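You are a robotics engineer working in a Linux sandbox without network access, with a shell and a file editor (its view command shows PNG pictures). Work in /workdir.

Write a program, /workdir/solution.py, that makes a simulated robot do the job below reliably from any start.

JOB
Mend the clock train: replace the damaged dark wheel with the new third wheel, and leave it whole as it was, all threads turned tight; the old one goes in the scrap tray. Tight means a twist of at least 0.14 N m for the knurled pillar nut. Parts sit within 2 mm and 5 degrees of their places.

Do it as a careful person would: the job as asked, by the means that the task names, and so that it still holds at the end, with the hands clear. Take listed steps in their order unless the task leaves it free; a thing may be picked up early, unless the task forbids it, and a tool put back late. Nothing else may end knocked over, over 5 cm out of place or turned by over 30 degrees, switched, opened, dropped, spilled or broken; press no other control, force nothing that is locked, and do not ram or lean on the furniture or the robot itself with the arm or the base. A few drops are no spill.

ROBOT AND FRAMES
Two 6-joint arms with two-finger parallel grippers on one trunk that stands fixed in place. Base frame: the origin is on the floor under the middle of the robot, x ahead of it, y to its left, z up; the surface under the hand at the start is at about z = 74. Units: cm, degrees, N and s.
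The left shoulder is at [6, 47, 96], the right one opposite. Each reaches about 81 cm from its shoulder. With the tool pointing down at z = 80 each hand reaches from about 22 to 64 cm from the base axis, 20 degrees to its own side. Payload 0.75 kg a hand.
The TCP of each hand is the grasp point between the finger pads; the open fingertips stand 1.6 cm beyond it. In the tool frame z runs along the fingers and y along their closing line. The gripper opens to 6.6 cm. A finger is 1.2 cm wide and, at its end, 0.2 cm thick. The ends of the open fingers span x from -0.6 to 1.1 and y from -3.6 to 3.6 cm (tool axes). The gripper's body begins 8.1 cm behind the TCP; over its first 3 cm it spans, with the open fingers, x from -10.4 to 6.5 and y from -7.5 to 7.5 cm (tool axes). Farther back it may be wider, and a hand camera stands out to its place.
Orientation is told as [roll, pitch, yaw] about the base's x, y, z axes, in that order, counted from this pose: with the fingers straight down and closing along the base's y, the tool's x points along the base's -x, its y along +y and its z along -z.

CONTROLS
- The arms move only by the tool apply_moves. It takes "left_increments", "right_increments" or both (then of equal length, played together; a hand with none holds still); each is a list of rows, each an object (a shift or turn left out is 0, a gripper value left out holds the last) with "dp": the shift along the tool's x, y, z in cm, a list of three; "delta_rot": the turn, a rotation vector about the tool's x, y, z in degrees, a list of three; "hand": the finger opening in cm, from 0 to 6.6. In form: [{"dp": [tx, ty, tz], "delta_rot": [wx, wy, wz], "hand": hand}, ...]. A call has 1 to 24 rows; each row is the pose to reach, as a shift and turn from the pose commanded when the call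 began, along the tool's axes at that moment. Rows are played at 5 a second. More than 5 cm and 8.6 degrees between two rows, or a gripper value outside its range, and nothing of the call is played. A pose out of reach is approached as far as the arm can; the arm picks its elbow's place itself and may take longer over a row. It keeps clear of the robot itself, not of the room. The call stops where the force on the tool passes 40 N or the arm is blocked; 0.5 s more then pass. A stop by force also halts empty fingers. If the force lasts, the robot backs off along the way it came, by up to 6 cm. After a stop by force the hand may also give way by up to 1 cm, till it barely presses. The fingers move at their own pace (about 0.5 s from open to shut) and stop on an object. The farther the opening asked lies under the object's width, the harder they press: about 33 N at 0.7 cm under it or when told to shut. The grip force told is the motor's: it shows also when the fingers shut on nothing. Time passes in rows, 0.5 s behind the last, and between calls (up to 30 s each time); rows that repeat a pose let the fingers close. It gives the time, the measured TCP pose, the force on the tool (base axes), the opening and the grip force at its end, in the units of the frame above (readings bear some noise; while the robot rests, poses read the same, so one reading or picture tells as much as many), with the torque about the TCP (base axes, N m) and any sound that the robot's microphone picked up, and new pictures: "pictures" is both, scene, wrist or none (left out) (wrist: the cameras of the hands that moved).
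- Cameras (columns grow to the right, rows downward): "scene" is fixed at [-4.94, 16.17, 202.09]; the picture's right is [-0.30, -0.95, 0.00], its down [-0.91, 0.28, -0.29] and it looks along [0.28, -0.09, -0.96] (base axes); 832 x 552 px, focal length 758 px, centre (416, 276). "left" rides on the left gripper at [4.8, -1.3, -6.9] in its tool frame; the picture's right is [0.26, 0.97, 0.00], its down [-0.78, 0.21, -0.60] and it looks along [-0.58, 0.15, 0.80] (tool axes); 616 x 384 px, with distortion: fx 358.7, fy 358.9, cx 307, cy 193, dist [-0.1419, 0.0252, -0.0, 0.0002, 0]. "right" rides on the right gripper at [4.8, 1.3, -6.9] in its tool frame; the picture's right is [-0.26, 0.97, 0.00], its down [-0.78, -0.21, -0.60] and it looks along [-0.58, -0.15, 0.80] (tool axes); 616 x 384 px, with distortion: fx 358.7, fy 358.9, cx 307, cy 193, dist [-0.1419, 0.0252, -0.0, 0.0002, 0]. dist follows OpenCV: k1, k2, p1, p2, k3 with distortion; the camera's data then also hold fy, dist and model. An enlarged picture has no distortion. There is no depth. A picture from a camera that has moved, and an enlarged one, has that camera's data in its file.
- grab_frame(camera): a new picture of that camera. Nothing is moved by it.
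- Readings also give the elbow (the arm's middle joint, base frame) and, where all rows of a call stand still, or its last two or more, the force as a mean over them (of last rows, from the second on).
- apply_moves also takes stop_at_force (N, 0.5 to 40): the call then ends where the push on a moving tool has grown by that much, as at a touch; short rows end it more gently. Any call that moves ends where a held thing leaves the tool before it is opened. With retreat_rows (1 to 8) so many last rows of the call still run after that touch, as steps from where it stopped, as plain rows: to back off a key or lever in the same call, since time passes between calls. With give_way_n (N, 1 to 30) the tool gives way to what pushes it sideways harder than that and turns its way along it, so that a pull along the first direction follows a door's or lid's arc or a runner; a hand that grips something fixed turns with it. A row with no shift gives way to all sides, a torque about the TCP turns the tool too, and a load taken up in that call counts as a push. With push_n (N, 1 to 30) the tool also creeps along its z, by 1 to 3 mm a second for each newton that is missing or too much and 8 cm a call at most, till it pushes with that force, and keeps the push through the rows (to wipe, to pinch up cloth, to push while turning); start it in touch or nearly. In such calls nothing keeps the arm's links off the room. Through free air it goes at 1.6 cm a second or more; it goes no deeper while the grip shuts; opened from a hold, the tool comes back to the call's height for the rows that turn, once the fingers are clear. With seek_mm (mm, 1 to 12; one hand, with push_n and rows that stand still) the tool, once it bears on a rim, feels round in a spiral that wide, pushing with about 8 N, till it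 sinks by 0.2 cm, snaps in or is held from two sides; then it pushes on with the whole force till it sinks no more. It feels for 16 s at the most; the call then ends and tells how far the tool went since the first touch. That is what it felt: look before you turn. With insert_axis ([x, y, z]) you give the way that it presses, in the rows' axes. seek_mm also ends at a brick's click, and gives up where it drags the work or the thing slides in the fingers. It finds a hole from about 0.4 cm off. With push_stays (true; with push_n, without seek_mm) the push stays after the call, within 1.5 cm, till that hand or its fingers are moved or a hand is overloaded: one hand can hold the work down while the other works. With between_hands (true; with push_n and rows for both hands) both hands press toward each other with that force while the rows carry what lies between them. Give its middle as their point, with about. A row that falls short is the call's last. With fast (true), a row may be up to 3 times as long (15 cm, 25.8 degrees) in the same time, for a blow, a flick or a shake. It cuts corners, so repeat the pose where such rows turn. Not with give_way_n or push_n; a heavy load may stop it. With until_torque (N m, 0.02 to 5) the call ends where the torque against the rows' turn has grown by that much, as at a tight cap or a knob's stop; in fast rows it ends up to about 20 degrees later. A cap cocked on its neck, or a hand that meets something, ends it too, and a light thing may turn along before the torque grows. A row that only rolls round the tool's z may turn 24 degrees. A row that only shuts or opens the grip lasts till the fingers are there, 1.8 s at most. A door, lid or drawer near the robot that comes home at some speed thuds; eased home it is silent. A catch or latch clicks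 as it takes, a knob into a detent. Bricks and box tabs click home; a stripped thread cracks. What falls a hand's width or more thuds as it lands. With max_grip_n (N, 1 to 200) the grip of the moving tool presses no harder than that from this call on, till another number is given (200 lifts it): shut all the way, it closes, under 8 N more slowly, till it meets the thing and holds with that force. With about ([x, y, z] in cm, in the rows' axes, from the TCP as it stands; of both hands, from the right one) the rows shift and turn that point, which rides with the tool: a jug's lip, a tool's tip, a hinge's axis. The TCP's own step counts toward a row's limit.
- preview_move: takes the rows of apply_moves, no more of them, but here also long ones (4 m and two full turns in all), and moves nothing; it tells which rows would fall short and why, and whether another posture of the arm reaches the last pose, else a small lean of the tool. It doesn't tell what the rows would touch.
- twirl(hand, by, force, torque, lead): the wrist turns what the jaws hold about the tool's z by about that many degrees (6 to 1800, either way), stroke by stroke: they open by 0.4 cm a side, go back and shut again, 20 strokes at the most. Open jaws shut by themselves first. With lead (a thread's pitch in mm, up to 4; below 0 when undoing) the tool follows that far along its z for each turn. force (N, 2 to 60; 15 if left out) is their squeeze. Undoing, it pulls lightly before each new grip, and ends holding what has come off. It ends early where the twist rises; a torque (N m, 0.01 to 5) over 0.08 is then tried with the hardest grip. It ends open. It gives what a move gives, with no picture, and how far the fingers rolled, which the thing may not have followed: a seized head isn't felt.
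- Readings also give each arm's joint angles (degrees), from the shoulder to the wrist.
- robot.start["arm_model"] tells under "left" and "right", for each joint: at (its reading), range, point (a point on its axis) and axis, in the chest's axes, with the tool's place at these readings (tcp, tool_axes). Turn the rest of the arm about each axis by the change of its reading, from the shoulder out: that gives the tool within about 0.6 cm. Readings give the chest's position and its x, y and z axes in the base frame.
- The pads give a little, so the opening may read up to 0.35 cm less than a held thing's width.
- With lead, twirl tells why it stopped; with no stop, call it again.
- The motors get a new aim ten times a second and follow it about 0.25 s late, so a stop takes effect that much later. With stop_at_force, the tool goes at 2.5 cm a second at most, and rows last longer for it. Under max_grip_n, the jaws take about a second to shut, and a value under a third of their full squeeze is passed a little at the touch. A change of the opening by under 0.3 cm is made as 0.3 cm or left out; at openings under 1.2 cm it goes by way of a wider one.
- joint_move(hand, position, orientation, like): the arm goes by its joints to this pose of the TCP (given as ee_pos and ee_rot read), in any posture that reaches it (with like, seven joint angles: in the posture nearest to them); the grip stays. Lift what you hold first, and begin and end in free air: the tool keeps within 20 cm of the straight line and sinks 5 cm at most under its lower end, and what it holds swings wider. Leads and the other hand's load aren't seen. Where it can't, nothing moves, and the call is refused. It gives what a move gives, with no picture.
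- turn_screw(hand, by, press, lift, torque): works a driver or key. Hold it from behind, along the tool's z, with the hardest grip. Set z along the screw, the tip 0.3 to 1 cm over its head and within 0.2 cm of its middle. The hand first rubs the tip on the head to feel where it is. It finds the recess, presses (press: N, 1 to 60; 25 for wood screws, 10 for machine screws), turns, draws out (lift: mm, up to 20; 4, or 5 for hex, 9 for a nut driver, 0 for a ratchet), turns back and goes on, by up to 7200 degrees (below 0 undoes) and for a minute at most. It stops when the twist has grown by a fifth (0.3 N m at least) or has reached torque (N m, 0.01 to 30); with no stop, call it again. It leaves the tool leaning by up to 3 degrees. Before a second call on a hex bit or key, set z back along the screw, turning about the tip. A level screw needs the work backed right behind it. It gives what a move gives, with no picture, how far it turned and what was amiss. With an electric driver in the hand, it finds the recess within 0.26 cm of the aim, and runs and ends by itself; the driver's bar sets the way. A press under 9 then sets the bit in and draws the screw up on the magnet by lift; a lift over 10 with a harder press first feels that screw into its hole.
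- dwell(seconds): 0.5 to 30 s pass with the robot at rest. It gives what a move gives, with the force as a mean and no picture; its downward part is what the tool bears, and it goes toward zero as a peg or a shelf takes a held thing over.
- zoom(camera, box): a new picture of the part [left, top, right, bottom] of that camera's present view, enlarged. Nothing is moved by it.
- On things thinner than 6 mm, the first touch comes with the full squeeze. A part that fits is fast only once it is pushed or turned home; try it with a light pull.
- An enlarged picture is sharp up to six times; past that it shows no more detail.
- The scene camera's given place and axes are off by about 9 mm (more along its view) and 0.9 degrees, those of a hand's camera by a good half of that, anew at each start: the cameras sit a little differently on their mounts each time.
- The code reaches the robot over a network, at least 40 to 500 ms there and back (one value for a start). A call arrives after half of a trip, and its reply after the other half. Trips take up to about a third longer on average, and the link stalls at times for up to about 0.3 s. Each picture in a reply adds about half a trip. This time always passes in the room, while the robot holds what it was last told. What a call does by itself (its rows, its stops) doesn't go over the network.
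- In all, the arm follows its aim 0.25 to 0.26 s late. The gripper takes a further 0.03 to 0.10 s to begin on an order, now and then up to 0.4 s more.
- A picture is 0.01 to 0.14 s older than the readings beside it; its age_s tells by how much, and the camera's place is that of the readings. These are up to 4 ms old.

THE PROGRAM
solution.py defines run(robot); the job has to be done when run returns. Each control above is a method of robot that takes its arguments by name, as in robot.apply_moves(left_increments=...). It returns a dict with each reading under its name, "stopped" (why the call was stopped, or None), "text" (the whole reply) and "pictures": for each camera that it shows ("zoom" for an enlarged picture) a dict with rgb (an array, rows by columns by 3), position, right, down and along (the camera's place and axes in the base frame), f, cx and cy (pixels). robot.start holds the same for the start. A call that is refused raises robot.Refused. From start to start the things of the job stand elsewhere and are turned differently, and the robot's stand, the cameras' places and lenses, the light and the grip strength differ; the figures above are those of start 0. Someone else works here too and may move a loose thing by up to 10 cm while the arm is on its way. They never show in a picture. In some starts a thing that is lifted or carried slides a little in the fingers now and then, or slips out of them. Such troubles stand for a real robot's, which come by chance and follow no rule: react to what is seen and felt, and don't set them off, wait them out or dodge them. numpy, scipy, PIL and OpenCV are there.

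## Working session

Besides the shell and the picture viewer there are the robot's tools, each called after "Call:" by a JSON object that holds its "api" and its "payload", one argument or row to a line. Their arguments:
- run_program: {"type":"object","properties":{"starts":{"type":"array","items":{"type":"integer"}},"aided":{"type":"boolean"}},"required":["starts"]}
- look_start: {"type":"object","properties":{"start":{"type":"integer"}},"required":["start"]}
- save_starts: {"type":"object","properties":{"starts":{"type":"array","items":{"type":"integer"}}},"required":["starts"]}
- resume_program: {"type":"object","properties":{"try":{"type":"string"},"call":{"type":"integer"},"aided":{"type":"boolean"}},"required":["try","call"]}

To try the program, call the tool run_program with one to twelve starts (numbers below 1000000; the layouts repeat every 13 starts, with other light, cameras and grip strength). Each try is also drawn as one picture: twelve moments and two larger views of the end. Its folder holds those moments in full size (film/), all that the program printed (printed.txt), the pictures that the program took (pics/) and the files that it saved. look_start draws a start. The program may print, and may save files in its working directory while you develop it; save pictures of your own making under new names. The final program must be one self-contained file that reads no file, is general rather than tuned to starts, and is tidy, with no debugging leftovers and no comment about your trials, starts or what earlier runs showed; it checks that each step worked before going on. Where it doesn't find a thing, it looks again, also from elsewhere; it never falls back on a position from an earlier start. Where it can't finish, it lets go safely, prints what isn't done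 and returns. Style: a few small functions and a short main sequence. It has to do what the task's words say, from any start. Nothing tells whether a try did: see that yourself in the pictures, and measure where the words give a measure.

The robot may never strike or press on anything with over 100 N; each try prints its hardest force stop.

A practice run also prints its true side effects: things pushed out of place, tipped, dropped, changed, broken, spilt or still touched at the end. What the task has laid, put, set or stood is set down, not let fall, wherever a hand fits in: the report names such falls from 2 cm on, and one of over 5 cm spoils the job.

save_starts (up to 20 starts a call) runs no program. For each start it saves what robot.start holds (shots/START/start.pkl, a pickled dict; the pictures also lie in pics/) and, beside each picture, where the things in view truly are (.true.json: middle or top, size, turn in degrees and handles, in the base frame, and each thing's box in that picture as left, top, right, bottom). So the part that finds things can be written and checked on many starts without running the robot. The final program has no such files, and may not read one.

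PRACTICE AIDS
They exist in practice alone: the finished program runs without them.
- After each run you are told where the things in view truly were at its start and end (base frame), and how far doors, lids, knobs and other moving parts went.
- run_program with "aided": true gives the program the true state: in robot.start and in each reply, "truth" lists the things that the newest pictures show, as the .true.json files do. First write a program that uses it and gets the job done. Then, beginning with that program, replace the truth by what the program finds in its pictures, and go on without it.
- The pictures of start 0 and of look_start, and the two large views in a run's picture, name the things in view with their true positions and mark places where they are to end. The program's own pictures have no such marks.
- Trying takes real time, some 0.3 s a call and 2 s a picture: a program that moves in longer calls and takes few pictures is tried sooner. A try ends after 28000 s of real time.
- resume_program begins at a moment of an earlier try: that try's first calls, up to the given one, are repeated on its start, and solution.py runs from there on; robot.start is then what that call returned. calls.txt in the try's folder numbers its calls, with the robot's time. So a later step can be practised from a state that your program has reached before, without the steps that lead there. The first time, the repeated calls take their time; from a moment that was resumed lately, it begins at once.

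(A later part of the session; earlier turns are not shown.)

Call:
{"api": "run_program", "payload": {
  "starts": [0,2,5,11],
  "aided": true
}}

```text
start 0: the program ran to its end; ended at 100 s after 40 calls; force stops 0; side effects: ct nut0 is still touched; picture: runs/019_start0/film.png
truly, at the start (base frame, cm): spring barrel middle [38.5, 8.2, 78.9], turned -90.0 degrees; centre wheel middle [38.5, 4.5, 78.9], turned -90.0 degrees; third wheel middle [30.8, 17.0, 75.7], turned 88.0 degrees; escape wheel middle [38.5, -1.6, 78.9], turned -90.0 degrees; train bridge middle [38.5, 4.0, 81.8], turned -90.0 degrees; knurled pillar nut middle [38.5, 12.7, 82.7], turned -90.0 degrees; knurled pillar nut middle [38.5, -4.7, 82.7], turned -90.0 degrees; damaged dark wheel middle [38.5, 1.3, 78.9], turned -90.0 degrees; scrap top [35.5, -16.5, 74.4], turned -90.0 degrees; scrap tray middle [35.5, -16.5, 75.2], turned -90.0 degrees; wheel block middle [36.0, 23.0, 75.0], turned -90.0 degrees; leaflet middle [60.8, 6.8, 87.3], turned -101.0 degrees; sweep hand middle [25.5, 43.5, 76.1], turned -90.0 degrees
truly, at the end (base frame, cm): spring barrel middle [38.5, 8.2, 78.9], turned -90.0 degrees; centre wheel middle [38.5, 4.5, 78.9], turned -90.0 degrees; third wheel middle [30.8, 17.0, 75.7], turned 88.0 degrees; escape wheel middle [38.5, -1.6, 78.9], turned -90.0 degrees; train bridge middle [38.5, 4.0, 81.8], turned -90.0 degrees; knurled pillar nut middle [38.5, 12.6, 86.3], turned 142.0 degrees; knurled pillar nut middle [38.5, -4.7, 82.7], turned -90.0 degrees; damaged dark wheel middle [38.5, 1.3, 78.9], turned -90.0 degrees; scrap top [35.5, -16.5, 74.4], turned -90.0 degrees; wheel block middle [36.0, 23.0, 75.0], turned -90.0 degrees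; leaflet middle [60.8, 6.8, 87.3], turned -101.0 degrees; scrap tray middle [35.5, -16.5, 75.2], turned -90.0 degrees; sweep hand middle [25.5, 43.5, 76.1], turned -90.0 degrees; long clock hand middle [25.8, 49.0, 76.0], turned -90.0 degrees; glazed clock bezel middle [42.0, 54.5, 74.7], turned -90.0 degrees; hands board middle [25.7, 53.0, 75.0], turned -90.0 degrees
  spot k1 movement True [37.93  3.16 75.26] az 90 tilt 1 sup 0.68 n 613 cpu 0.6
  spot k2 scrap tray True [ 35.27 -17.6   73.02] az 90 tilt 0 sup 0.82 n 194 cpu 0.1
  mount left True [-0.43  0.13  0.51  0.26 -0.25 -0.16] sup 0.81
  sight k3 l t 10.4 True [-0.59 -1.03  0.11  0.17  0.75  0.29] sup 0.67 n 367 sd [0.11 0.15 0.08]
  mount right True [-0.09 -0.03  0.2  -0.02 -0.15 -0.29] sup 0.87
  sight k4 r t 19.5 True [-0.48 -0.89 -0.15 -2.   -1.48 -1.  ] sup 0.77 n 352 sd [0.08 0.08 0.04]
  spot k5 new wheel True [29.87 16.18 76.41] az 137 tilt 63 sup 0.78 n 120 cpu 0.3
== take_out first pillar nut t 24.7 10:13
  sight k6 l t 31.8 True [-0.01  0.26 -0.13 -0.15 -0.13 -0.04] sup 0.90 n 222 sd [0.08 0.08 0.06]
  settle True [0.05 0.02 0.1 ] [-0.02  0.01 -0.18] dt 0.0
   stroke t 38.1 turns 0.44 rise 0.04 before 0.07 after 0.09 [-0.01 -0.02] F [ 2.9 -3.3 -1.2] Tz -0.02 2.08 32.9
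   stroke t 47.0 turns 1.32 rise 0.13 before -0.08 after -0.07 [-0.1  -0.16] F [ 1.2 -0.2 -4.8] Tz -0.05 2.05 33.0
   stroke t 55.1 turns 2.21 rise 0.22 before 0.07 after 0.04 [-0.09 -0.  ] F [-4.   2.8  5.4] Tz -0.07 2.05 33.8
   stroke t 63.4 turns 3.10 rise 0.31 before 0.01 after -0.00 [-0.2   0.09] F [-4.9  3.   6.5] Tz -0.1 2.08 32.5
   stroke t 71.8 turns 3.99 rise 0.40 before -0.02 after 0.01 [-0.09 -0.03] F [-1.9  0.8 -0.6] Tz -0.11 2.05 33.0
   stroke t 80.0 turns 4.88 rise 0.49 before -0.02 after -0.04 [-0.13 -0.  ] F [-3.2  2.3  2. ] Tz -0.13 2.08 32.8
   stroke t 88.2 turns 5.77 rise 0.58 before -0.05 after -0.07 [-0.16 -0.07] F [-4.9  3.7  5.4] Tz -0.07 2.08 32.6
   stroke t 96.6 turns 6.66 rise 0.65 before -0.02 after 0.06 [-0.12 -0.05] F [-0.6 -0.6 -0.3] Tz -0.03 2.05 32.9
   pull True 1.44 [-0.2  0.5 -2.5]
  sight k7 l t 98.6 True [-0.02 -0.07  0.01  0.08 -0.12 -0.04] sup 0.68 n 190 sd [0.03 0.04 0.05]
  gauge True [  0.01  -0.05  -0.42  -0.22 -12.55   0.09] at [ 0.06 -0.05  1.53] sup 0.56 n 50 tilt 12.6 [(38.5, 12.7, 84.8, 142.0, 0), (38.5, -4.7, 82.7, -90.0, 0)]
Stopped: there is no place to lay the first pillar nut. Not done: take out the first pillar nut, take out the second pillar nut, take out the train bridge, take out the escape wheel, scrap the damaged wheel, fit the new wheel, fit the escape wheel, fit the train bridge, fit the second pillar nut, fit the first pillar nut.

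start 2: the program ran to its end; ended at 169 s after 86 calls; force stops 0; side effects: ct nut0 is still touched; picture: runs/019_start2/film.png
truly, at the start (base frame, cm): spring barrel middle [54.2, -7.3, 78.9], turned -135.0 degrees; centre wheel middle [51.6, -9.9, 78.9], turned -135.0 degrees; third wheel middle [50.6, 18.2, 75.7], turned 56.0 degrees; escape wheel middle [47.3, -14.2, 78.9], turned -135.0 degrees; train bridge middle [51.3, -10.3, 81.8], turned -135.0 degrees; knurled pillar nut middle [57.4, -4.1, 82.7], turned -135.0 degrees; knurled pillar nut middle [45.1, -16.4, 82.7], turned -135.0 degrees; damaged dark wheel middle [49.3, -12.2, 78.9], turned -135.0 degrees; scrap top [34.6, -22.6, 74.4], turned -135.0 degrees; scrap tray middle [34.6, -22.6, 75.2], turned -135.0 degrees; wheel block middle [55.6, 10.5, 75.0], turned -129.0 degrees; leaflet middle [72.5, -24.0, 87.3], turned -151.0 degrees
truly, at the end (base frame, cm): spring barrel middle [54.2, -7.3, 78.9], turned -135.0 degrees; centre wheel middle [51.6, -9.9, 78.9], turned -135.0 degrees; third wheel middle [50.6, 18.2, 75.7], turned 56.0 degrees; escape wheel middle [47.3, -14.2, 78.9], turned -135.0 degrees; train bridge middle [51.3, -10.3, 81.8], turned -135.0 degrees; knurled pillar nut middle [57.7, -4.3, 86.5], turned -89.0 degrees; knurled pillar nut middle [45.1, -16.4, 82.7], turned -135.0 degrees; damaged dark wheel middle [49.3, -12.2, 78.9], turned -135.0 degrees; scrap top [34.6, -22.6, 74.4], turned -135.0 degrees; wheel block middle [55.6, 10.5, 75.0], turned -129.0 degrees; leaflet middle [72.5, -24.0, 87.3], turned -151.0 degrees; scrap tray middle [34.6, -22.6, 75.2], turned -135.0 degrees; sweep hand middle [70.0, 26.9, 76.1], turned -135.0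 degrees; long clock hand middle [74.1, 30.5, 76.0], turned -135.0 degrees; glazed clock bezel middle [89.4, 23.0, 74.7], turned -135.0 degrees
9
   stroke t 97.5 turns 2.98 rise 0.30 before -0.45 after -0.67 [0.51 0.26] F [-11.7  -7.4   1.5] Tz -0.05 2.08 32.9
   stroke t 101.9 turns 3.20 rise 0.32 before -0.41 after -0.64 [0.48 0.18] F [-12.6  -7.7   2.9] Tz -0.08 2.04 32.9
   stroke t 106.6 turns 3.42 rise 0.34 before -0.41 after -0.66 [0.5 0.2] F [-9.6 -7.5  0.5] Tz -0.09 2.04 33.0
   stroke t 111.0 turns 3.64 rise 0.36 before -0.41 after -0.63 [0.54 0.14] F [-9.3 -6.7  0.7] Tz -0.05 2.04 33.3
   stroke t 115.4 turns 3.86 rise 0.39 before -0.45 after -0.69 [0.52 0.23] F [-9.8 -6.2  0.5] Tz -0.01 2.04 32.6
   stroke t 119.8 turns 4.08 rise 0.41 before -0.50 after -0.68 [0.56 0.26] F [-6.3 -2.9  0.4] Tz -0.06 2.04 33.0
   stroke t 124.2 turns 4.31 rise 0.43 before -0.42 after -0.62 [0.48 0.14] F [-9.9 -6.1  1.4] Tz -0.07 2.06 33.3
   stroke t 128.6 turns 4.53 rise 0.45 before -0.42 after -0.65 [0.57 0.29] F [-7.8 -5.2  0.2] Tz -0.05 2.04 33.6
   stroke t 133.0 turns 4.75 rise 0.48 before -0.45 after -0.65 [0.54 0.11] F [-11.3  -7.4   2.1] Tz -0.06 2.04 33.0
   stroke t 137.4 turns 4.97 rise 0.50 before -0.52 after -0.73 [0.63 0.18] F [-11.9  -8.    0.6] Tz -0.05 2.02 32.8
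   stroke t 142.1 turns 5.19 rise 0.52 before -0.43 after -0.66 [0.5  0.21] F [-11.1  -6.8   1.4] Tz -0.04 2.04 32.9
   stroke t 146.7 turns 5.42 rise 0.54 before -0.44 after -0.64 [0.58 0.13] F [-10.3  -7.1   1. ] Tz -0.02 2.02 33.0
   stroke t 150.9 turns 5.64 rise 0.56 before -0.35 after -0.57 [0.54 0.11] F [-10.4  -7.1   0.9] Tz -0.1 2.02 33.1
   stroke t 155.3 turns 5.86 rise 0.59 before -0.49 after -0.76 [0.54 0.17] F [-9.3 -6.   0.1] Tz -0.04 2.02 32.5
   stroke t 159.9 turns 6.08 rise 0.61 before -0.45 after -0.68 [0.5  0.16] F [-11.2  -7.1   0.9] Tz -0.04 2.04 33.1
   pull False -0.01 [ 9.6  7.4 -4.4]
   stroke t 165.3 turns 6.30 rise 0.63 before -0.45 after -0.28 [0.59 0.05] F [-5.8 -4.7  1. ] Tz -0.03 1.99 33.3
   pull True 1.07 [ 1.8  0.4 -2.8]
  sight k7 r t 167.5 True [ 0.17 -0.09  0.12  0.01  0.12 -0.45] sup 0.41 n 20 sd [0.09 0.19 0.12]
  gauge True [-0.04 -0.01 -0.15 -0.13 -1.85  0.21] at [ 0.12 -0.01  1.89] sup 0.84 n 43 tilt 1.9 [(57.8, -4.2, 84.7, -90.0, 1), (45.1, -16.4, 82.7, -135.0, 0)]
Stopped: there is no place to lay the first pillar nut. Not done: take out the first pillar nut, take out the second pillar nut, take out the train bridge, take out the escape wheel, scrap the damaged wheel, fit the new wheel, fit the escape wheel, fit the train bridge, fit the second pillar nut, fit the first pillar nut.

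start 5: the program ran to its end; ended at 270 s after 132 calls; force stops 0; side effects: none; picture: runs/019_start5/film.png
truly, at the start (base frame, cm): spring barrel middle [38.5, -1.8, 78.9], turned -90.0 degrees; centre wheel middle [38.5, -5.5, 78.9], turned -90.0 degrees; third wheel middle [33.7, 23.4, 75.7], turned 78.0 degrees; escape wheel middle [38.5, -11.6, 78.9], turned -90.0 degrees; train bridge middle [38.5, -6.0, 81.8], turned -90.0 degrees; knurled pillar nut middle [38.5, 2.7, 82.7], turned -90.0 degrees; knurled pillar nut middle [38.5, -14.7, 82.7], turned -90.0 degrees; damaged dark wheel middle [38.5, -8.8, 78.9], turned -90.0 degrees; scrap top [35.5, -26.5, 74.4], turned -90.0 degrees; wheel block middle [36.0, 13.0, 75.0], turned -90.0 degrees; scrap tray middle [35.5, -26.5, 75.2], turned -90.0 degrees; sweep hand middle [25.5, 33.5, 76.1], turned -90.0 degrees; long clock hand middle [25.9, 39.0, 76.0], turned -90.0 degrees; leaflet middle [65.5, -8.2, 87.3], turned -99.0 degrees; hands board middle [25.7, 43.0, 75.0], turned -90.0 degrees; short clock hand middle [25.0, 44.5, 76.0], turned -90.0 degrees
truly, at the end (base frame, cm): spring barrel middle [38.5, -1.8, 78.9], turned -90.0 degrees; centre wheel middle [38.5, -5.5, 78.9], turned -90.0 degrees; third wheel middle [33.7, 23.4, 75.7], turned 78.0 degrees; escape wheel middle [38.5, -11.6, 78.9], turned -90.0 degrees; train bridge middle [38.5, -6.0, 81.8], turned -90.0 degrees; knurled pillar nut middle [38.5, 2.7, 83.2], turned 113.0 degrees; knurled pillar nut middle [38.5, -14.7, 82.7], turned -90.0 degrees; damaged dark wheel middle [38.5, -8.8, 78.9], turned -90.0 degrees; scrap top [35.5, -26.5, 74.4], turned -90.0 degrees; glazed clock bezel middle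 [42.0, 44.5, 74.7], turned -90.0 degrees; hour stud middle [27.9, 49.8, 76.1], turned -90.0 degrees; wooden clock case middle [42.9, 63.5, 75.1], turned -90.0 degrees; leaflet middle [66.4, 63.5, 87.3], turned -90.0 degrees; hour stud middle [23.5, 49.8, 76.1], turned -90.0 degrees; short clock hand middle [25.0, 44.5, 76.0], turned -90.0 degrees; long clock hand middle [25.9, 39.0, 76.0], turned -90.0 degrees
0 tilt 0 sup 0.36 n 11 cpu 0.0
  spot k30 first pillar nut False [62.74 -6.86 74.64] az 0 tilt 0 sup 0.26 n 8 cpu 0.1
  spot k31 first pillar nut False [51.51 25.95 74.69] az -0 tilt 0 sup 0.21 n 8 cpu 0.1
  sight k32 l t 175.8 True [ 0.06 -0.06  0.03 -0.05  0.05  0.05] sup 0.87 n 245 sd [0.07 0.07 0.04]
  settle False [-0.04  0.01 -0.09] [0.11 0.11 0.15] dt 3.0
   stroke t 186.4 turns 0.46 rise 0.05 before -0.08 after -0.04 [-0.03 -0.12] F [-0.8 -0.8 -1.4] Tz -0.07 2.07 22.0
   stroke t 194.8 turns 1.35 rise 0.13 before 0.31 after 0.10 [0.33 0.1 ] F [  8.4 -11.7 -10.9] Tz -0.06 1.81 22.3
   stroke t 203.2 turns 2.23 rise 0.22 before 0.24 after 0.39 [0.2  0.02] F [  2.7  -3.4 -12.3] Tz -0.07 1.88 22.7
   stroke t 211.4 turns 3.12 rise 0.31 before 0.26 after 0.32 [0.31 0.08] F [  5.1  -7.2 -11.5] Tz -0.08 1.85 22.1
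   >> stopped in row 16 (left hand): the held thing left the tool; the commanded pose is now the measured one
   stroke t 220.4 turns 3.12 rise 0.31 before 0.26 after 0.90 [0.36 0.03] F [-0.8  0.7  0. ] Tz -0.01 0.0 17.7
Trying again: the first pillar nut is not between the fingers.
  spot k33 first pillar nut False [63.27  3.63 74.7 ] az -0 tilt 0 sup 0.27 n 13 cpu 0.1
  spot k34 first pillar nut False [ 55.83 -12.48  74.74] az -0 tilt 0 sup 0.21 n 10 cpu 0.1
  spot k35 first pillar nut False [51.34 25.09 74.71] az -0 tilt 0 sup 0.23 n 11 cpu 0.1
  spot k36 first pillar nut False [38.22 23.8  74.72] az -0 tilt 0 sup 0.11 n 5 cpu 0.1
  spot k37 first pillar nut False [ 33.6  -10.65  74.68] az -0 tilt 0 sup 0.14 n 4 cpu 0.1
  spot k38 first pillar nut False [ 43.57 -37.78  74.7 ] az 0 tilt 0 sup 0.08 n 4 cpu 0.1
  spot k39 first pillar nut False [ 51.98 -28.72  74.75] az -0 tilt 0 sup 0.17 n 5 cpu 0.1
  spot k40 first pillar nut False [28.71  8.78 74.71] az 0 tilt 0 sup 0.09 n 3 cpu 0.0
  spot k41 first pillar nut False [33.19 25.91 74.69] az 0 tilt 0 sup 0.11 n 2 cpu 0.1
  spot k42 first pillar nut False [ 76.51 -13.76  74.61] az -0 tilt 0 sup 0.35 n 11 cpu 0.1
  spot k43 first pillar nut False [62.79 -7.09 74.71] az -0 tilt 0 sup 0.28 n 9 cpu 0.1
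  spot k44 first pillar nut False [51.61 25.84 74.68] az 0 tilt 0 sup 0.21 n 8 cpu 0.1
Stopped: the first pillar nut keeps slipping away. Not done: take out the first pillar nut, take out the second pillar nut, take out the train bridge, take out the escape wheel, scrap the damaged wheel, fit the new wheel, fit the escape wheel, fit the train bridge, fit the second pillar nut, fit the first pillar nut.

start 11: the program ran to its end; ended at 117 s after 40 calls; force stops 0; side effects: ct nut0 is still touched; picture: runs/019_start11/film.png
truly, at the start (base frame, cm): spring barrel middle [38.5, 8.2, 78.9], turned -90.0 degrees; centre wheel middle [38.5, 4.5, 78.9], turned -90.0 degrees; third wheel middle [43.9, 7.4, 76.9], turned 176.0 degrees; escape wheel middle [38.5, -1.6, 78.9], turned -90.0 degrees; train bridge middle [38.5, 4.0, 81.8], turned -90.0 degrees; knurled pillar nut middle [38.5, 12.7, 82.7], turned -90.0 degrees; knurled pillar nut middle [38.5, -4.7, 82.7], turned -90.0 degrees; damaged dark wheel middle [38.5, 1.3, 78.9], turned -90.0 degrees; scrap top [35.5, -16.5, 74.4], turned -90.0 degrees; wheel block middle [36.0, 23.0, 75.0], turned -90.0 degrees; scrap tray middle [35.5, -16.5, 75.2], turned -90.0 degrees; leaflet middle [62.0, 15.7, 87.3], turned -85.0 degrees; sweep hand middle [25.5, 43.5, 76.1], turned -90.0 degrees; long clock hand middle [25.8, 49.0, 76.0], turned -90.0 degrees
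truly, at the end (base frame, cm): spring barrel middle [38.5, 8.2, 78.9], turned -90.0 degrees; centre wheel middle [38.5, 4.5, 78.9], turned -90.0 degrees; third wheel middle [43.9, 7.4, 76.9], turned 176.0 degrees; escape wheel middle [38.5, -1.6, 78.9], turned -90.0 degrees; train bridge middle [38.5, 4.0, 81.8], turned -90.0 degrees; knurled pillar nut middle [38.4, 12.8, 86.2], turned 139.0 degrees; knurled pillar nut middle [38.5, -4.7, 82.7], turned -90.0 degrees; damaged dark wheel middle [38.5, 1.3, 78.9], turned -90.0 degrees; scrap top [35.5, -16.5, 74.4], turned -90.0 degrees; wheel block middle [36.0, 23.0, 75.0], turned -90.0 degrees; leaflet middle [62.0, 15.7, 87.3], turned -85.0 degrees; scrap tray middle [35.5, -16.5, 75.2], turned -90.0 degrees; sweep hand middle [25.5, 43.5, 76.1], turned -90.0 degrees; long clock hand middle [25.8, 49.0, 76.0], turned -90.0 degrees; glazed clock bezel middle [42.0, 54.5, 74.7], turned -90.0 degrees; hands board middle [25.7, 53.0, 75.0], turned -90.0 degrees
  spot k1 movement True [40.67  4.52 74.36] az 90 tilt 1 sup 0.64 n 581 cpu 0.6
  spot k2 scrap tray True [ 37.59 -15.97  73.59] az 90 tilt 0 sup 0.81 n 196 cpu 0.1
  mount left True [-0.61  0.53 -0.05  0.06  0.   -0.15] sup 0.90
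  sight k3 l t 13.8 True [ 2.35  0.57 -0.03  0.58 -0.46  0.32] sup 0.60 n 325 sd [0.14 0.16 0.08]
  mount right True [ 0.42  0.17 -0.49 -0.02 -0.03 -0.1 ] sup 0.95
  sight k4 r t 23.6 True [ 1.98  0.75 -0.05 -0.66 -1.03  1.  ] sup 0.77 n 309 sd [0.11 0.08 0.04]
  spot k5 new wheel True [46.09  7.83 76.59] az -142 tilt 29 sup 0.83 n 96 cpu 0.3
== take_out first pillar nut t 29.5 10:13
  sight k6 l t 37.8 True [-0.02 -0.09 -0.04  0.04  0.12  0.08] sup 0.75 n 178 sd [0.09 0.09 0.06]
  settle True [ 0.08 -0.08  0.06] [ 0.06 -0.11 -0.16] dt 0.0
   stroke t 45.7 turns 0.45 rise 0.04 before 0.04 after 0.01 [-0.11  0.02] F [ 0.  -2.   0.5] Tz -0.06 2.1 22.3
   stroke t 54.3 turns 1.34 rise 0.13 before -0.01 after -0.03 [0.26 0.1 ] F [ 6.2 -7.  -8.5] Tz -0.05 2.04 21.9
   stroke t 64.2 turns 2.22 rise 0.22 before -0.07 after -0.03 [ 0.14 -0.18] F [ 6.2 -5.6 -5.4] Tz -0.03 2.06 21.8
   stroke t 74.2 turns 3.11 rise 0.31 before -0.00 after -0.01 [ 0.19 -0.15] F [ 7.1 -6.9 -2.6] Tz -0.06 2.06 21.6
   stroke t 83.5 turns 4.00 rise 0.40 before -0.03 after -0.03 [ 0.14 -0.06] F [ 4.8 -3.6 -5.2] Tz -0.05 2.06 21.5
   stroke t 93.4 turns 4.89 rise 0.49 before -0.04 after -0.03 [ 0.04 -0.11] F [ 3.6 -4.  -6.5] Tz -0.02 2.1 21.9
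   stroke t 102.8 turns 5.77 rise 0.58 before -0.06 after -0.05 [ 0.05 -0.14] F [ 2.1 -0.8 -9.2] Tz -0.1 2.06 22.2
   stroke t 111.8 turns 6.66 rise 0.65 before -0.11 after -0.05 [ 0.07 -0.16] F [ 3.2 -3.  -2. ] Tz -0.01 2.06 22.2
   pull True 1.30 [ 0.  -0.2 -2.2]
  sight k7 l t 114.5 True [ 0.07 -0.14  0.01 -0.26 -0.21 -0.08] sup 0.71 n 179 sd [0.03 0.05 0.06]
  gauge True [ -0.14  -0.05  -0.48  -0.16 -10.87   0.05] at [-0.07 -0.05  1.37] sup 0.72 n 64 tilt 10.5 [(38.4, 12.8, 84.7, 139.0, 0), (38.5, -4.7, 82.7, -90.0, 0)]
Stopped: there is no place to lay the first pillar nut. Not done: take out the first pillar nut, take out the second pillar nut, take out the train bridge, take out the escape wheel, scrap the damaged wheel, fit the new wheel, fit the escape wheel, fit the train bridge, fit the second pillar nut, fit the first pillar nut.
```

```bash
cd /workdir && cut -c1-190 runs/018_start7/printed.txt | sed 's/, (41.6, -19.9, 82.7, 51.0, 0)//' | head -128
```

```text
== fit new third wheel t 379.8 09:47
CHECKPOINT held5 call 167 t 379.8
  sight k1 r t 388.2 True [-0.07  0.1  -0.22  0.25 -0.11  0.07] sup 0.92 n 143 sd [0.03 0.07 0.06]
  gauge True [-0.06  0.03  0.   -0.26 -0.66  0.19] at [2.43 0.02 5.32] sup 0.75 n 133 tilt 1.1 [(45.6, -15.7, 86.6, 22.0, 1)]
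  sight k2 r t 392.1 True [-0.01 -0.02 -0.02 -0.16 -0.28 -0.11] sup 0.77 n 174 sd [0.01 0.03 0.01]
  gauge False [0. 0. 0. 0. 0. 0.] at [2.43 0.02 5.32] sup 0.28 n 48 tilt 0.4 [(45.9, -15.8, 79.7, 22.0, 1)]
  settle True [-0.   -0.05  0.08] [-0.36 -0.16 -0.11] dt 0.0
 PECK k3 aim [ 0. -0.  0.] is [-0.01 -0.04  0.24] rise 0.24 [(45.8, -15.7, 78.9, 24.0, 1)]
CHECKPOINT fit5 call 181 t 403.4
== fit escape wheel t 403.4 09:48
  sight k4 r t 410.2 True [ 0.07 -0.04  0.09 -0.09 -0.15 -0.14] sup 0.88 n 171 sd [0.06 0.06 0.08]
  spot k5 escape wheel True [ 53.16 -26.33  75.04] az -133 tilt 73 sup 0.68 n 107 cpu 0.4
  settle False [ 0.01 -0.03 -0.09] [-0.82 -0.32  0.85] dt 3.1
  sight k6 r t 421.3 True [ 0.01 -0.04  0.06 -0.04 -0.12  0.02] sup 0.91 n 243 sd [0.05 0.04 0.08]
  gauge True [ 0.03  0.    0.11 -0.18  0.7   0.17] at [3.18 0.   5.96] sup 0.84 n 96 tilt 74.8 [(50.6, -26.6, 79.6, 43.0, 72)]
CHECKPOINT held3 call 193 t 421.3
  sight k7 r t 429.2 True [-0.07  0.09 -0.17  0.27  0.51  0.14] sup 0.89 n 47 sd [0.04 0.07 0.08]
  gauge True [-0.13 -0.02  0.16 -0.   -0.99  0.17] at [ 3.05 -0.02  6.13] sup 0.43 n 65 tilt 0.1 [(43.6, -17.9, 86.5, 163.0, 2)]
  sight k8 r t 433.1 True [ 0.02 -0.03  0.02 -0.07 -0.05 -0.03] sup 0.70 n 124 sd [0.04 0.04 0.03]
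  gauge False [0. 0. 0. 0. 0. 0.] at [ 3.05 -0.02  6.13] sup 0.40 n 44 tilt 0.2 [(43.7, -17.7, 80.0, 163.0, 2)]
  settle True [0.02 0.03 0.15] [-0.14  0.06  0.03] dt 0.0
 PECK k9 aim [0. 0. 0.] is [-0.01  0.05  0.06] rise 0.06 [(43.7, -17.7, 78.9, 163.0, 2)]
CHECKPOINT fit3 call 207 t 443.1
== fit train bridge t 443.1 09:50
  sight k10 r t 447.6 True [-0.03 -0.11  0.14 -0.14  0.01  0.  ] sup 0.81 n 206 sd [0.05 0.04 0.06]
  spot k11 train bridge True [ 37.56 -12.96  74.43] az -120 tilt 0 sup 1.00 n 212 cpu 0.2
  settle True [-0.04 -0.03  0.09] [-0.05  0.09  0.03] dt 1.9
  sight k12 r t 457.6 True [-0.02  0.02  0.04 -0.06 -0.01  0.05] sup 0.80 n 152 sd [0.05 0.04 0.06]
  gauge True [ 0.06 -0.02 -0.13  0.44 -0.55 -0.1 ] at [ 0.27 -0.02  1.62] sup 0.98 n 176 tilt 0.4 [(34.8, -13.4, 77.7, -121.0, 0)]
CHECKPOINT held2 call 217 t 457.6
  sight k13 r t 460.8 True [ 0.02 -0.03 -0.29  0.03  0.28 -0.1 ] sup 1.00 n 200 sd [0.09 0.09 0.03]
  gauge True [ 0.04  0.02 -0.06  0.18  0.62  0.16] at [ 0.31 -0.    1.56] sup 0.45 n 80 tilt 1.7 [(47.3, -14.2, 84.4, -135.0, 1)]
  sight k14 r t 463.7 True [ 0.05  0.03  0.1   0.17 -0.24  0.07] sup 1.00 n 200 sd [0.08 0.08 0.02]
  gauge True [ 0.    0.   -0.01  0.19  0.06  0.03] at [ 0.31 -0.    1.56] sup 0.46 n 81 tilt 0.4 [(47.6, -13.9, 83.6, -135.0, 0)]
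  settle True [ 0.02 -0.   -0.05] [-0.12 -0.29  0.01] dt 4.4
 PECK k15 aim [0. 0. 0.] is [0.06 0.01 0.02] rise 0.02 [(47.7, -13.8, 81.8, -135.0, 0)]
CHECKPOINT fit2 call 238 t 482.4
== fit pillar nut t 482.4 09:52
  sight k16 r t 485.8 True [-0.02  0.02 -0.07  0.16  0.14 -0.03] sup 1.00 n 78 sd [0.11 0.11 0.1 ]
  spot k17 pillar nut True [ 55.41 -20.6   74.95] az -0 tilt 0 sup 0.87 n 55 cpu 0.1
  settle True [-0.06 -0.05 -0.02] [-0.23  0.15 -0.28] dt 2.0
  sight k18 r t 495.7 True [ 0.   -0.01 -0.06  0.07  0.07  0.04] sup 1.00 n 97 sd [0.1  0.1  0.09]
  gauge True [-0.03  0.04 -0.1   0.38 -9.44 -0.13] at [-0.06  0.04  1.82] sup 0.73 n 54 tilt 8.8 [(41.2, -8.7, 74.7, -152.0, 0), (52.9, -21.0, 78.4, -81.0, 0)]
CHECKPOINT held1 call 248 t 495.7
   >> stopped in row 5 (right hand): the held thing left the tool; the commanded pose is now the measured one
Trying again: the pillar nut slipped out of the fingers.
  spot k19 pillar nut True [ 57.52 -26.37  74.84] az -1 tilt 0 sup 0.87 n 41 cpu 0.1
  sight k20 r t 510.6 False [-0.02  0.01  0.14 -0.21 -0.18 -0.01] sup 0.00 n 0 sd [0.15 0.16 0.15]
  spot k21 pillar nut True [ 57.23 -26.38  74.84] az 0 tilt 0 sup 0.89 n 57 cpu 0.1
  settle False [0.02 0.   0.14] [ 0.19 -0.    0.14] dt 3.2
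  sight k22 r t 522.0 False [-0.    0.    0.   -0.01 -0.01 -0.  ] sup 0.00 n 0 sd [0.15 0.16 0.15]
  gauge True [ 0.01  0.03 -0.07  0.21 -2.01 -0.12] at [0.62 0.03 2.12] sup 0.87 n 54 tilt 3.5 [(41.2, -8.7, 74.7, -152.0, 0), (55.5, -26.3, 80.4, 43.0, 3)]
CHECKPOINT held1 call 265 t 522.0
  sight k23 r t 525.7 True [-0.03 -0.02 -0.05 -0.01 -0.01 -0.06] sup 0.76 n 267 sd [0.03 0.02 0.03]
  gauge True [ 0.1   0.04 -0.12  0.04  1.01 -0.03] at [0.72 0.07 2.  ] sup 0.94 n 59 tilt 1.0 [(41.2, -8.7, 74.7, -152.0, 0), (42.0, -19.9, 85.5, 87.0, 1)]
  sight k24 r t 528.5 True [ 0.02  0.01 -0.02  0.04  0.   -0.01] sup 0.79 n 242 sd [0.03 0.02 0.03]
  gauge True [ 0.05  0.02 -0.06 -0.09  0.26  0.05] at [0.76 0.09 1.94] sup 0.95 n 60 tilt 0.1 [(41.2, -8.7, 74.7, -152.0, 0), (41.9, -19.5, 84.0, 87.0, 0)]
  settle True [-0.03  0.03  0.19] [-0.12  0.09 -0.14] dt 0.0
 PECK k25 aim [-0.08 -0.29  0.  ] is [-0.24 -0.09  1.15] rise 1.15 [(41.2, -8.7, 74.7, -152.0, 0), (42.1, -19.5, 83.6, 87.0, 1)]
  sight k26 r t 535.7 True [-0.04 -0.05 -0.04 -0.09  0.13  0.05] sup 0.81 n 249 sd [0.03 0.02 0.03]
  gauge True [ 0.05  0.01 -0.04  0.    1.74  0.01] at [0.81 0.09 1.9 ] sup 0.94 n 58 tilt 1.7 [(41.2, -8.7, 74.7, -152.0, 0), (41.8, -19.9, 84.3, 88.0, 2)]
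  settle False [ 0.07 -0.02  0.04] [-0.18 -0.31  0.45] dt 5.6
 PECK k27 aim [ 0.18 -0.09  0.15] is [-0.04 -0.07  1.14] rise 0.99 [(41.2, -8.7, 74.7, -152.0, 0), (42.1, -19.6, 83.6, 88.0, 0)]
  sight k28 r t 549.9 True [ 0.04  0.03  0.04  0.03 -0.14 -0.06] sup 0.78 n 249 sd [0.03 0.02 0.02]
  gauge True [ 0.04  0.   -0.04  0.01  1.16  0.01] at [0.85 0.1  1.86] sup 0.97 n 60 tilt 0.7 [(41.2, -8.7, 74.7, -152.0, 0), (42.0, -19.7, 84.3, 88.0, 1)]
  settle True [-0.    0.02  0.04] [ 0.03  0.22 -0.02] dt 1.4
 PECK k29 aim [ 0.18 -0.09  0.15] is [0.12 0.02 1.2 ] rise 1.05 [(41.2, -8.7, 74.7, -152.0, 0), (42.0, -19.8, 83.7, 87.0, 1)]
  sight k30 r t 557.8 True [ 0.02  0.01  0.01  0.01 -0.02 -0.  ] sup 0.79 n 245 sd [0.03 0.02 0.02]
  gauge True [ 0.01  0.   -0.01 -0.01  0.2   0.01] at [0.86 0.1  1.85] sup 0.95 n 59 tilt 0.2 [(41.2, -8.7, 74.7, -152.0, 0), (42.0, -19.6, 84.3, 88.0, 0)]
  settle False [-0.01  0.04  0.02] [ 0.15 -0.08 -0.06] dt 5.6
 PECK k31 aim [ 0.06 -0.06  0.15] is [0.01 0.13 1.21] rise 1.05 [(41.2, -8.7, 74.7, -152.0, 0), (42.2, -19.8, 83.7, 88.0, 0)]
  sight k32 r t 570.0 True [-0.04  0.   -0.02  0.05  0.01  0.1 ] sup 0.79 n 250 sd [0.03 0.02 0.02]
  gauge True [-0.   -0.    0.    0.    0.12 -0.  ] at [0.86 0.1  1.85] sup 0.94 n 58 tilt 0.4 [(41.2, -8.7, 74.7, -152.0, 0), (41.7, -19.8, 84.6, 88.0, 1)]
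  settle True [-0.02 -0.03 -0.04] [ 0.2  -0.04 -0.16] dt 2.5
 PECK k33 aim [ 0.3  -0.12  0.15] is [ 0.19 -0.13  1.17] rise 1.02 [(41.2, -8.7, 74.7, -152.0, 0), (41.9, -19.8, 83.7, 87.0, 0)]
  sight k34 r t 577.8 True [ 0.    0.01  0.    0.    0.01 -0.01] sup 0.79 n 241 sd [0.03 0.02 0.03]
  gauge True [ 0.    0.   -0.   -0.02  0.11  0.01] at [0.86 0.1  1.85] sup 0.95 n 59 tilt 0.2 [(41.2, -8.7, 74.7, -152.0, 0), (42.0, -19.7, 84.2, 87.0, 0)]
  settle True [0.01 0.02 0.09] [ 0.39  0.22 -0.24] dt 1.4
 PECK k35 aim [ 0.15 -0.2   0.15] is [-0.02 -0.15  1.19] rise 1.04 [(41.2, -8.7, 74.7, -152.0, 0), (42.1, -19.6, 83.6, 88.0, 0)]
  sight k36 r t 585.6 True [ 0.   -0.03  0.   -0.04 -0.   -0.05] sup 0.80 n 242 sd [0.03 0.02 0.03]
  gauge True [ 0.01 -0.   -0.01 -0.    0.72  0.  ] at [0.87 0.1  1.84] sup 0.97 n 60 tilt 0.9 [(41.2, -8.7, 74.7, -152.0, 0), (42.1, -20.0, 84.0, 88.0, 1)]
  settle True [-0.04 -0.02 -0.15] [-0.02  0.37 -0.21] dt 3.3
 PECK k37 aim [0.21 0.03 0.15] is [0.08 0.12 1.16] rise 1.01 [(41.2, -8.7, 74.7, -152.0, 0), (42.2, -19.9, 83.6, 88.0, 1)]
  sight k38 r t 595.2 True [0.   0.02 0.01 0.02 0.03 0.01] sup 0.82 n 244 sd [0.03 0.02 0.02]
  gauge True [ 0.02 -0.   -0.01 -0.    1.24 -0.01] at [0.89 0.1  1.83] sup 0.95 n 58 tilt 1.1 [(41.2, -8.7, 74.7, -152.0, 0), (42.0, -19.4, 84.2, 88.0, 1)]
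  settle True [-0.05 -0.01 -0.01] [-0.05 -0.28  0.09] dt 2.3
 PECK k39 aim [-0.06 -0.13  0.15] is [-0.13 -0.11  1.18] rise 1.03 [(41.2, -8.7, 74.7, -152.0, 0), (42.1, -19.6, 83.7, 88.0, 0)]
  sight k40 r t 602.8 True [-0.02  0.   -0.01  0.03 -0.04 -0.02] sup 0.81 n 242 sd [0.03 0.02 0.02]
  gauge True [-0.   -0.    0.01  0.02  0.08 -0.03] at [0.89 0.1  1.83] sup 0.97 n 59 tilt 0.3 [(41.2, -8.7, 74.7, -152.0, 0), (41.8, -19.9, 84.4, 88.0, 0)]
  settle True [ 0.02 -0.04  0.04] [-0.18  0.04 -0.46] dt 4.5
 PECK k41 aim [ 0.42 -0.05  0.15] is [ 0.27 -0.07  1.18] rise 1.03 [(41.2, -8.7, 74.7, -152.0, 0), (41.9, -19.9, 83.7, 88.0, 0)]
  sight k42 r t 613.6 True [ 0.01 -0.01 -0.01  0.02  0.02 -0.01] sup 0.80 n 240 sd [0.03 0.02 0.02]
  gauge True [-0.   -0.    0.01  0.02  0.06 -0.03] at [0.89 0.1  1.84] sup 0.97 n 59 tilt 0.4 [(41.2, -8.7, 74.7, -152.0, 0), (42.3, -19.6, 84.2, 88.0, 0)]
  settle False [-0.04  0.01 -0.02] [0.04 0.24 0.18] dt 5.4
 PECK k43 aim [-0.01  0.07  0.15] is [-0.22  0.13  1.15] rise 0.99 [(41.2, -8.7, 74.7, -152.0, 0), (42.4, -19.7, 83.7, 88.0, 0)]
  sight k44 r t 625.4 True [-0.01  0.   -0.01 -0.07  0.03  0.02] sup 0.82 n 240 sd [0.03 0.02 0.03]
  gauge True [ 0.01  0.   -0.01 -0.02  0.26  0.01] at [0.89 0.1  1.83] sup 0.97 n 59 tilt 0.2 [(41.2, -8.7, 74.7, -152.0, 0), (41.5, -19.8, 84.4, 88.0, 0)]
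  settle True [-0.01 -0.01  0.02] [-0.17  0.14  0.19] dt 3.4
 PECK k45 aim [ 0.37 -0.24  0.15] is [ 0.22 -0.06  1.16] rise 1.01 [(41.2, -8.7, 74.7, -152.0, 0), (41.9, -19.8, 83.7, 88.0, 1)]
  sight k46 r t 640.8 True [-0.11  0.03  0.15  0.08  0.24 -0.1 ] sup 0.69 n 195 sd [0.02 0.02 0.04]
  gauge True [ 0.01  0.01 -0.01 -0.08  0.15  0.05] at [0.9  0.1  1.82] sup 0.89 n 54 tilt 0.3 [(41.2, -8.7, 74.7, -152.0, 0), (38.5, -11.8, 78.4, 88.0, 1)]
  sight k47 r t 652.1 True [ 0.15 -0.07  0.01 -0.06 -0.06 -0.01] sup 0.84 n 310 sd [0.02 0.02 0.04]
  spot k48 pillar nut True [ 41.1  -11.41  75.24] az 1 tilt 0 sup 0.89 n 55 cpu 0.1
  settle False [-0.03  0.08 -0.  ] [ 0.16 -0.01  0.13] dt 2.9
  sight k49 r t 662.8 True [ 0.02 -0.01 -0.03  0.11  0.01  0.16] sup 0.95 n 262 sd [0.02 0.02 0.02]
  gauge True [ 0.26  0.03 -0.34  0.29 -0.49 -0.09] at [0.25 0.03 1.54] sup 0.77 n 56 tilt 0.2 [(41.2, -8.7, 74.7, -152.0, 0), (38.5, -11.8, 78.3, 88.0, 1)]
CHECKPOINT held1 call 394 t 662.8
  sight k50 r t 665.6 True [-0.06  0.04 -0.09 -0.14 -0.18 -0.03] sup 0.83 n 285 sd [0.04 0.03 0.03]
  gauge True [ 0.    0.04 -0.12  0.29 -6.78 -0.  ] at [0.25 0.07 1.42] sup 0.74 n 58 tilt 7.0 [(41.2, -8.7, 74.7, -152.0, 0), (41.6, -19.7, 85.6, 72.0, 2)]
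  sight k51 r t 668.7 True [-0.   -0.    0.    0.1  -0.14  0.  ] sup 0.85 n 316 sd [0.03 0.04 0.02]
  gauge True [ 0.04  0.01 -0.04  0.05  0.27 -0.03] at [0.28 0.08 1.38] sup 0.75 n 58 tilt 0.3 [(41.2, -8.7, 74.7, -152.0, 0), (41.7, -19.5, 83.9, 72.0, 8)]
  settle False [-0.01 -0.02  0.02] [0.07 0.13 0.29] dt 5.5
 PECK k52 aim [-0.08 -0.29  0.  ] is [-0.23 -0.27  1.28] rise 1.28 [(41.2, -8.7, 74.7, -152.0, 0), (41.8, -19.5, 83.6, 72.0, 9)]
  sight k53 r t 682.7 True [ 0.01 -0.    0.01  0.07 -0.05 -0.02] sup 0.86 n 294 sd [0.04 0.05 0.03]
  gauge True [ 0.02  0.01 -0.02  0.15  2.11  0.05] at [0.3  0.09 1.36] sup 0.78 n 61 tilt 2.2 [(41.2, -8.7, 74.7, -152.0, 0), (41.6, -20.0, 84.1, 72.0, 10)]
  settle True [0.04 0.02 0.13] [ 0.3   0.08 -0.16] dt 2.5
 PECK k54 aim [ 0.13 -0.08  0.28] is [ 0.15 -0.13  0.99] rise 0.70 [(41.2, -8.7, 74.7, -152.0, 0), (41.6, -19.9, 83.3, 55.0, 0)]
   stroke t 697.9 turns 0.89 rise 0.56 before -0.01 after -0.03 [-0.16 -0.04] F [-7.6 -5.2  5.2] Tz 0.09 2.11 17.6
   stroke t 708.7 turns 1.78 rise 0.47 before -0.04 after -0.06 [-0.17  0.03] F [-8.3 -4.6  8. ] Tz 0.08 2.08 19.7
   pull False 0.01 [  2.2   1.2 -15. ]
   stroke t 720.4 turns 2.67 rise 0.38 before 0.26 after 0.24 [ 0.01 -0.14] F [-3.9 -1.9  5.1] Tz 0.02 2.08 17.3
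   stroke t 731.2 turns 3.56 rise 0.29 before -0.32 after -0.12 [-0.23  0.01] F [-5.6 -3.3 -3.4] Tz 0.09 2.08 17.3
   stroke t 742.4 turns 4.45 rise 0.21 before 0.33 after 0.15 [ 0.28 -0.21] F [2.1 1.6 4.3] Tz 0.09 2.05 17.8
   stroke t 752.2 turns 5.33 rise 0.12 before -0.08 after -0.02 [0.17 0.04] F [ 7.1  4.  -6.9] Tz 0.13 2.05 18.5
   >> stopped in row 14 (right hand): the torque grew by the amount asked; the commanded pose is now the measured one
   stroke t 763.2 turns 6.06 rise 0.04 before -0.05 after -0.03 [0.17 0.01] F [ 0.3  1.  -1.9] Tz -0.13 2.0 15.8
   stroke t 766.4 turns 6.07 rise 0.04 before -0.06 after -0.10 [-0.32 -0.17] F [ 7.5  4.8 -2.1] Tz 0.18 2.05 30.4
   stroke t 767.8 turns 6.08 rise 0.04 before -0.10 after -0.08 [-0.3  -0.08] F [-1.3 -2.4  0.1] Tz 0.17 2.05 29.5
```

```bash
cd /workdir && cut -c1-190 runs/018_start7/printed.txt | sed 's/, (41.6, -19.9, 82.7, 51.0, 0)//' | sed -n 129,185p | grep -v "settle\|sight"; grep -n "stroke\|>>" runs/019_start5/printed.txt | head -12 | cut -c1-150; grep "stroke\|settle\|sight" runs/019_start2/printed.txt | head -9 | cut -c1-150
```

```text
   stroke t 769.2 turns 6.09 rise 0.04 before -0.08 after -0.10 [-0.26 -0.07] F [ 7.   4.3 -2.6] Tz 0.23 2.05 29.7
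   stroke t 770.5 turns 6.10 rise 0.04 before -0.10 after -0.09 [-0.23 -0.08] F [ 2.9  0.5 -6.4] Tz 0.34 2.05 29.8
   tighten True [(41.2, -8.7, 74.7, -152.0, 0)]
CHECKPOINT fit1 call 441 t 774.9
== fit pillar nut t 774.9 10:05
  spot k56 pillar nut True [43.69 -8.37 74.95] az 0 tilt 0 sup 0.87 n 52 cpu 0.1
  spot k58 pillar nut True [43.59 -8.31 75.02] az 0 tilt 0 sup 0.80 n 51 cpu 0.1
  gauge True [ 0.13  0.   -0.27  0.12 -1.92 -0.05] at [0.57 0.   1.77] sup 0.84 n 53 tilt 1.3 [(41.0, -9.2, 78.5, -151.0, 0)]
CHECKPOINT held0 call 451 t 790.6
  gauge True [ 0.13  0.01 -0.11  0.21  1.52 -0.05] at [0.69 0.02 1.65] sup 0.73 n 46 tilt 3.1 [(53.8, -8.1, 84.3, -127.0, 4)]
  gauge True [ 0.06  0.02 -0.07  0.17  0.3  -0.02] at [0.75 0.03 1.58] sup 0.74 n 46 tilt 0.7 [(54.0, -7.5, 84.2, -127.0, 1)]
 PECK k62 aim [ 0.  -0.3  0. ] is [-0.24 -0.16  1.07] rise 1.07 [(54.2, -7.1, 83.7, -127.0, 1)]
  gauge True [ 0.05  0.02 -0.07  0.11  0.49  0.01] at [0.8  0.05 1.51] sup 0.74 n 47 tilt 0.9 [(54.2, -7.9, 83.8, -127.0, 1)]
 PECK k64 aim [ 0.09 -0.02  0.07] is [-0.09  0.11  1.12] rise 1.05 [(54.4, -7.4, 83.6, -128.0, 1)]
  gauge True [ 0.04  0.02 -0.04 -0.1   0.91  0.11] at [0.84 0.07 1.47] sup 0.73 n 46 tilt 1.0 [(54.1, -7.5, 84.0, -128.0, 1)]
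 PECK k66 aim [ 0.09 -0.02  0.07] is [0.   0.01 1.1 ] rise 1.03 [(54.3, -7.4, 83.7, -128.0, 1)]
  gauge True [ 0.01  0.01 -0.02 -0.13 -0.16  0.11] at [0.85 0.08 1.45] sup 0.82 n 52 tilt 0.3 [(54.2, -7.4, 84.0, -128.0, 1)]
 PECK k68 aim [-0.03 -0.02  0.07] is [-0.06  0.01  1.12] rise 1.05 [(54.3, -7.3, 83.6, -128.0, 1)]
  gauge True [ 0.    0.01 -0.03 -0.02 -0.43  0.07] at [0.85 0.09 1.41] sup 0.79 n 50 tilt 0.3 [(54.0, -7.6, 84.0, -127.0, 1)]
 PECK k70 aim [ 0.21 -0.02  0.07] is [0.15 0.07 1.15] rise 1.08 [(54.2, -7.5, 83.6, -128.0, 1)]
  gauge True [ 0.01  0.    0.01 -0.1   0.65  0.05] at [0.86 0.09 1.43] sup 0.86 n 55 tilt 0.8 [(54.1, -7.2, 84.3, -128.0, 1)]
 PECK k72 aim [ 0.09 -0.14  0.07] is [ 0.02 -0.05  1.16] rise 1.09 [(54.2, -7.3, 83.6, -128.0, 0)]
  gauge True [ 0.03  0.01 -0.03 -0.03  0.49  0.06] at [0.9 0.1 1.4] sup 0.86 n 54 tilt 0.4 [(54.3, -7.6, 84.2, -128.0, 0)]
 PECK k74 aim [0.09 0.1  0.07] is [0.02 0.25 1.16] rise 1.09 [(54.5, -7.5, 83.7, -128.0, 0)]
  gauge True [-0.01 -0.    0.01  0.01  0.06 -0.02] at [0.89 0.09 1.4 ] sup 0.89 n 56 tilt 0.3 [(54.2, -7.2, 84.1, -128.0, 0)]
 PECK k76 aim [-0.13 -0.12  0.07] is [-0.37 -0.28  0.9 ] rise 0.83 [(54.4, -6.9, 83.4, -128.0, 1)]
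  gauge True [-0.01  0.01  0.01 -0.11  0.14  0.08] at [0.88 0.1  1.41] sup 0.87 n 55 tilt 0.3 [(54.2, -7.8, 84.1, -128.0, 0)]
 PECK k78 aim [0.31 0.08 0.07] is [0.17 0.26 1.15] rise 1.08 [(54.4, -7.6, 83.7, -128.0, 1)]
  gauge True [ 0.    0.   -0.   -0.01  0.09  0.01] at [0.89 0.1  1.4 ] sup 0.92 n 59 tilt 0.2 [(54.7, -7.2, 84.1, -128.0, 0)]
 PECK k80 aim [-0.13  0.08  0.07] is [-0.39  0.15  1.06] rise 0.99 [(54.7, -7.2, 83.6, -128.0, 1)]
  gauge True [ 0.03  0.   -0.03  0.02  0.41  0.  ] at [0.91 0.1  1.38] sup 0.88 n 55 tilt 0.5 [(54.0, -7.6, 84.1, -128.0, 0)]
11:   stroke t 43.9 turns 0.46 rise 0.05 before -0.16 after -0.22 [ 0.04 -0.2 ] F [-5.1  4.7  3.1] Tz -0.07 2.06 22.1
12:   >> stopped in row 7 (left hand): the held thing left the tool; the commanded pose is now the measured one
13:   stroke t 50.8 turns 0.46 rise 0.05 before 0.14 after -0.06 [0.19 0.25] F [ 0.5 -0.4  0.1] Tz 0.08 0.0 17.8
29:   stroke t 110.5 turns 0.46 rise 0.05 before 0.29 after 0.22 [-0.02 -0.18] F [-8.9 10.9  4.8] Tz -0.09 2.06 21.6
30:   stroke t 118.9 turns 1.35 rise 0.13 before -0.18 after -0.05 [-0.15 -0.02] F [-1.   0.2 -8.4] Tz -0.06 2.04 21.8
31:   stroke t 127.2 turns 1.35 rise 0.13 before 0.64 after 0.87 [ 0.13 -0.03] F [1.1 2.2 2.1] Tz -0.06 0.0 17.3
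47:   stroke t 186.4 turns 0.46 rise 0.05 before -0.08 after -0.04 [-0.03 -0.12] F [-0.8 -0.8 -1.4] Tz -0.07 2.07 22.0
48:   stroke t 194.8 turns 1.35 rise 0.13 before 0.31 after 0.10 [0.33 0.1 ] F [  8.4 -11.7 -10.9] Tz -0.06 1.81 22.3
49:   stroke t 203.2 turns 2.23 rise 0.22 before 0.24 after 0.39 [0.2  0.02] F [  2.7  -3.4 -12.3] Tz -0.07 1.88 22.7
50:   stroke t 211.4 turns 3.12 rise 0.31 before 0.26 after 0.32 [0.31 0.08] F [  5.1  -7.2 -11.5] Tz -0.08 1.85 22.1
51:   >> stopped in row 16 (left hand): the held thing left the tool; the commanded pose is now the measured one
52:   stroke t 220.4 turns 3.12 rise 0.31 before 0.26 after 0.90 [0.36 0.03] F [-0.8  0.7  0. ] Tz -0.01 0.0 17.7
  sight k3 l t 11.1 True [ 0.92 -2.16  0.25  0.14 -2.08 -3.12] sup 0.74 n 369 sd [0.13 0.13 0.06]
  sight k4 r t 19.7 True [ 0.71 -1.27  0.01  1.42  0.67 -6.19] sup 0.80 n 458 sd [0.06 0.06 0.04]
  sight k6 r t 31.2 False [-0.    0.    0.   -0.02 -0.01  0.03] sup 1.00 n 5 sd [0.23 0.25 0.17]
  settle False [-0.1  -0.03 -0.36] [-0.39  0.48  0.1 ] dt 2.5
   stroke t 38.9 turns 0.09 rise 0.01 before -0.28 after -0.20 [0.15 0.2 ] F [-7.7 -3.4  2.2] Tz -0.06 2.04 33.6
   stroke t 43.9 turns 0.32 rise 0.03 before -0.18 after -0.39 [0.22 0.23] F [-11.2  -7.5   2.8] Tz -0.02 2.08 33.2
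   stroke t 48.1 turns 0.54 rise 0.05 before -0.19 after -0.44 [0.2  0.24] F [-11.9  -7.5   3.3] Tz -0.05 2.06 32.9
   stroke t 52.3 turns 0.76 rise 0.08 before -0.20 after -0.43 [0.23 0.26] F [-9.1 -6.1  1.4] Tz -0.02 2.04 32.7
   stroke t 56.8 turns 0.98 rise 0.10 before -0.23 after -0.47 [0.31 0.29] F [-9.7 -6.   1.6] Tz -0.06 2.06 33.1
```

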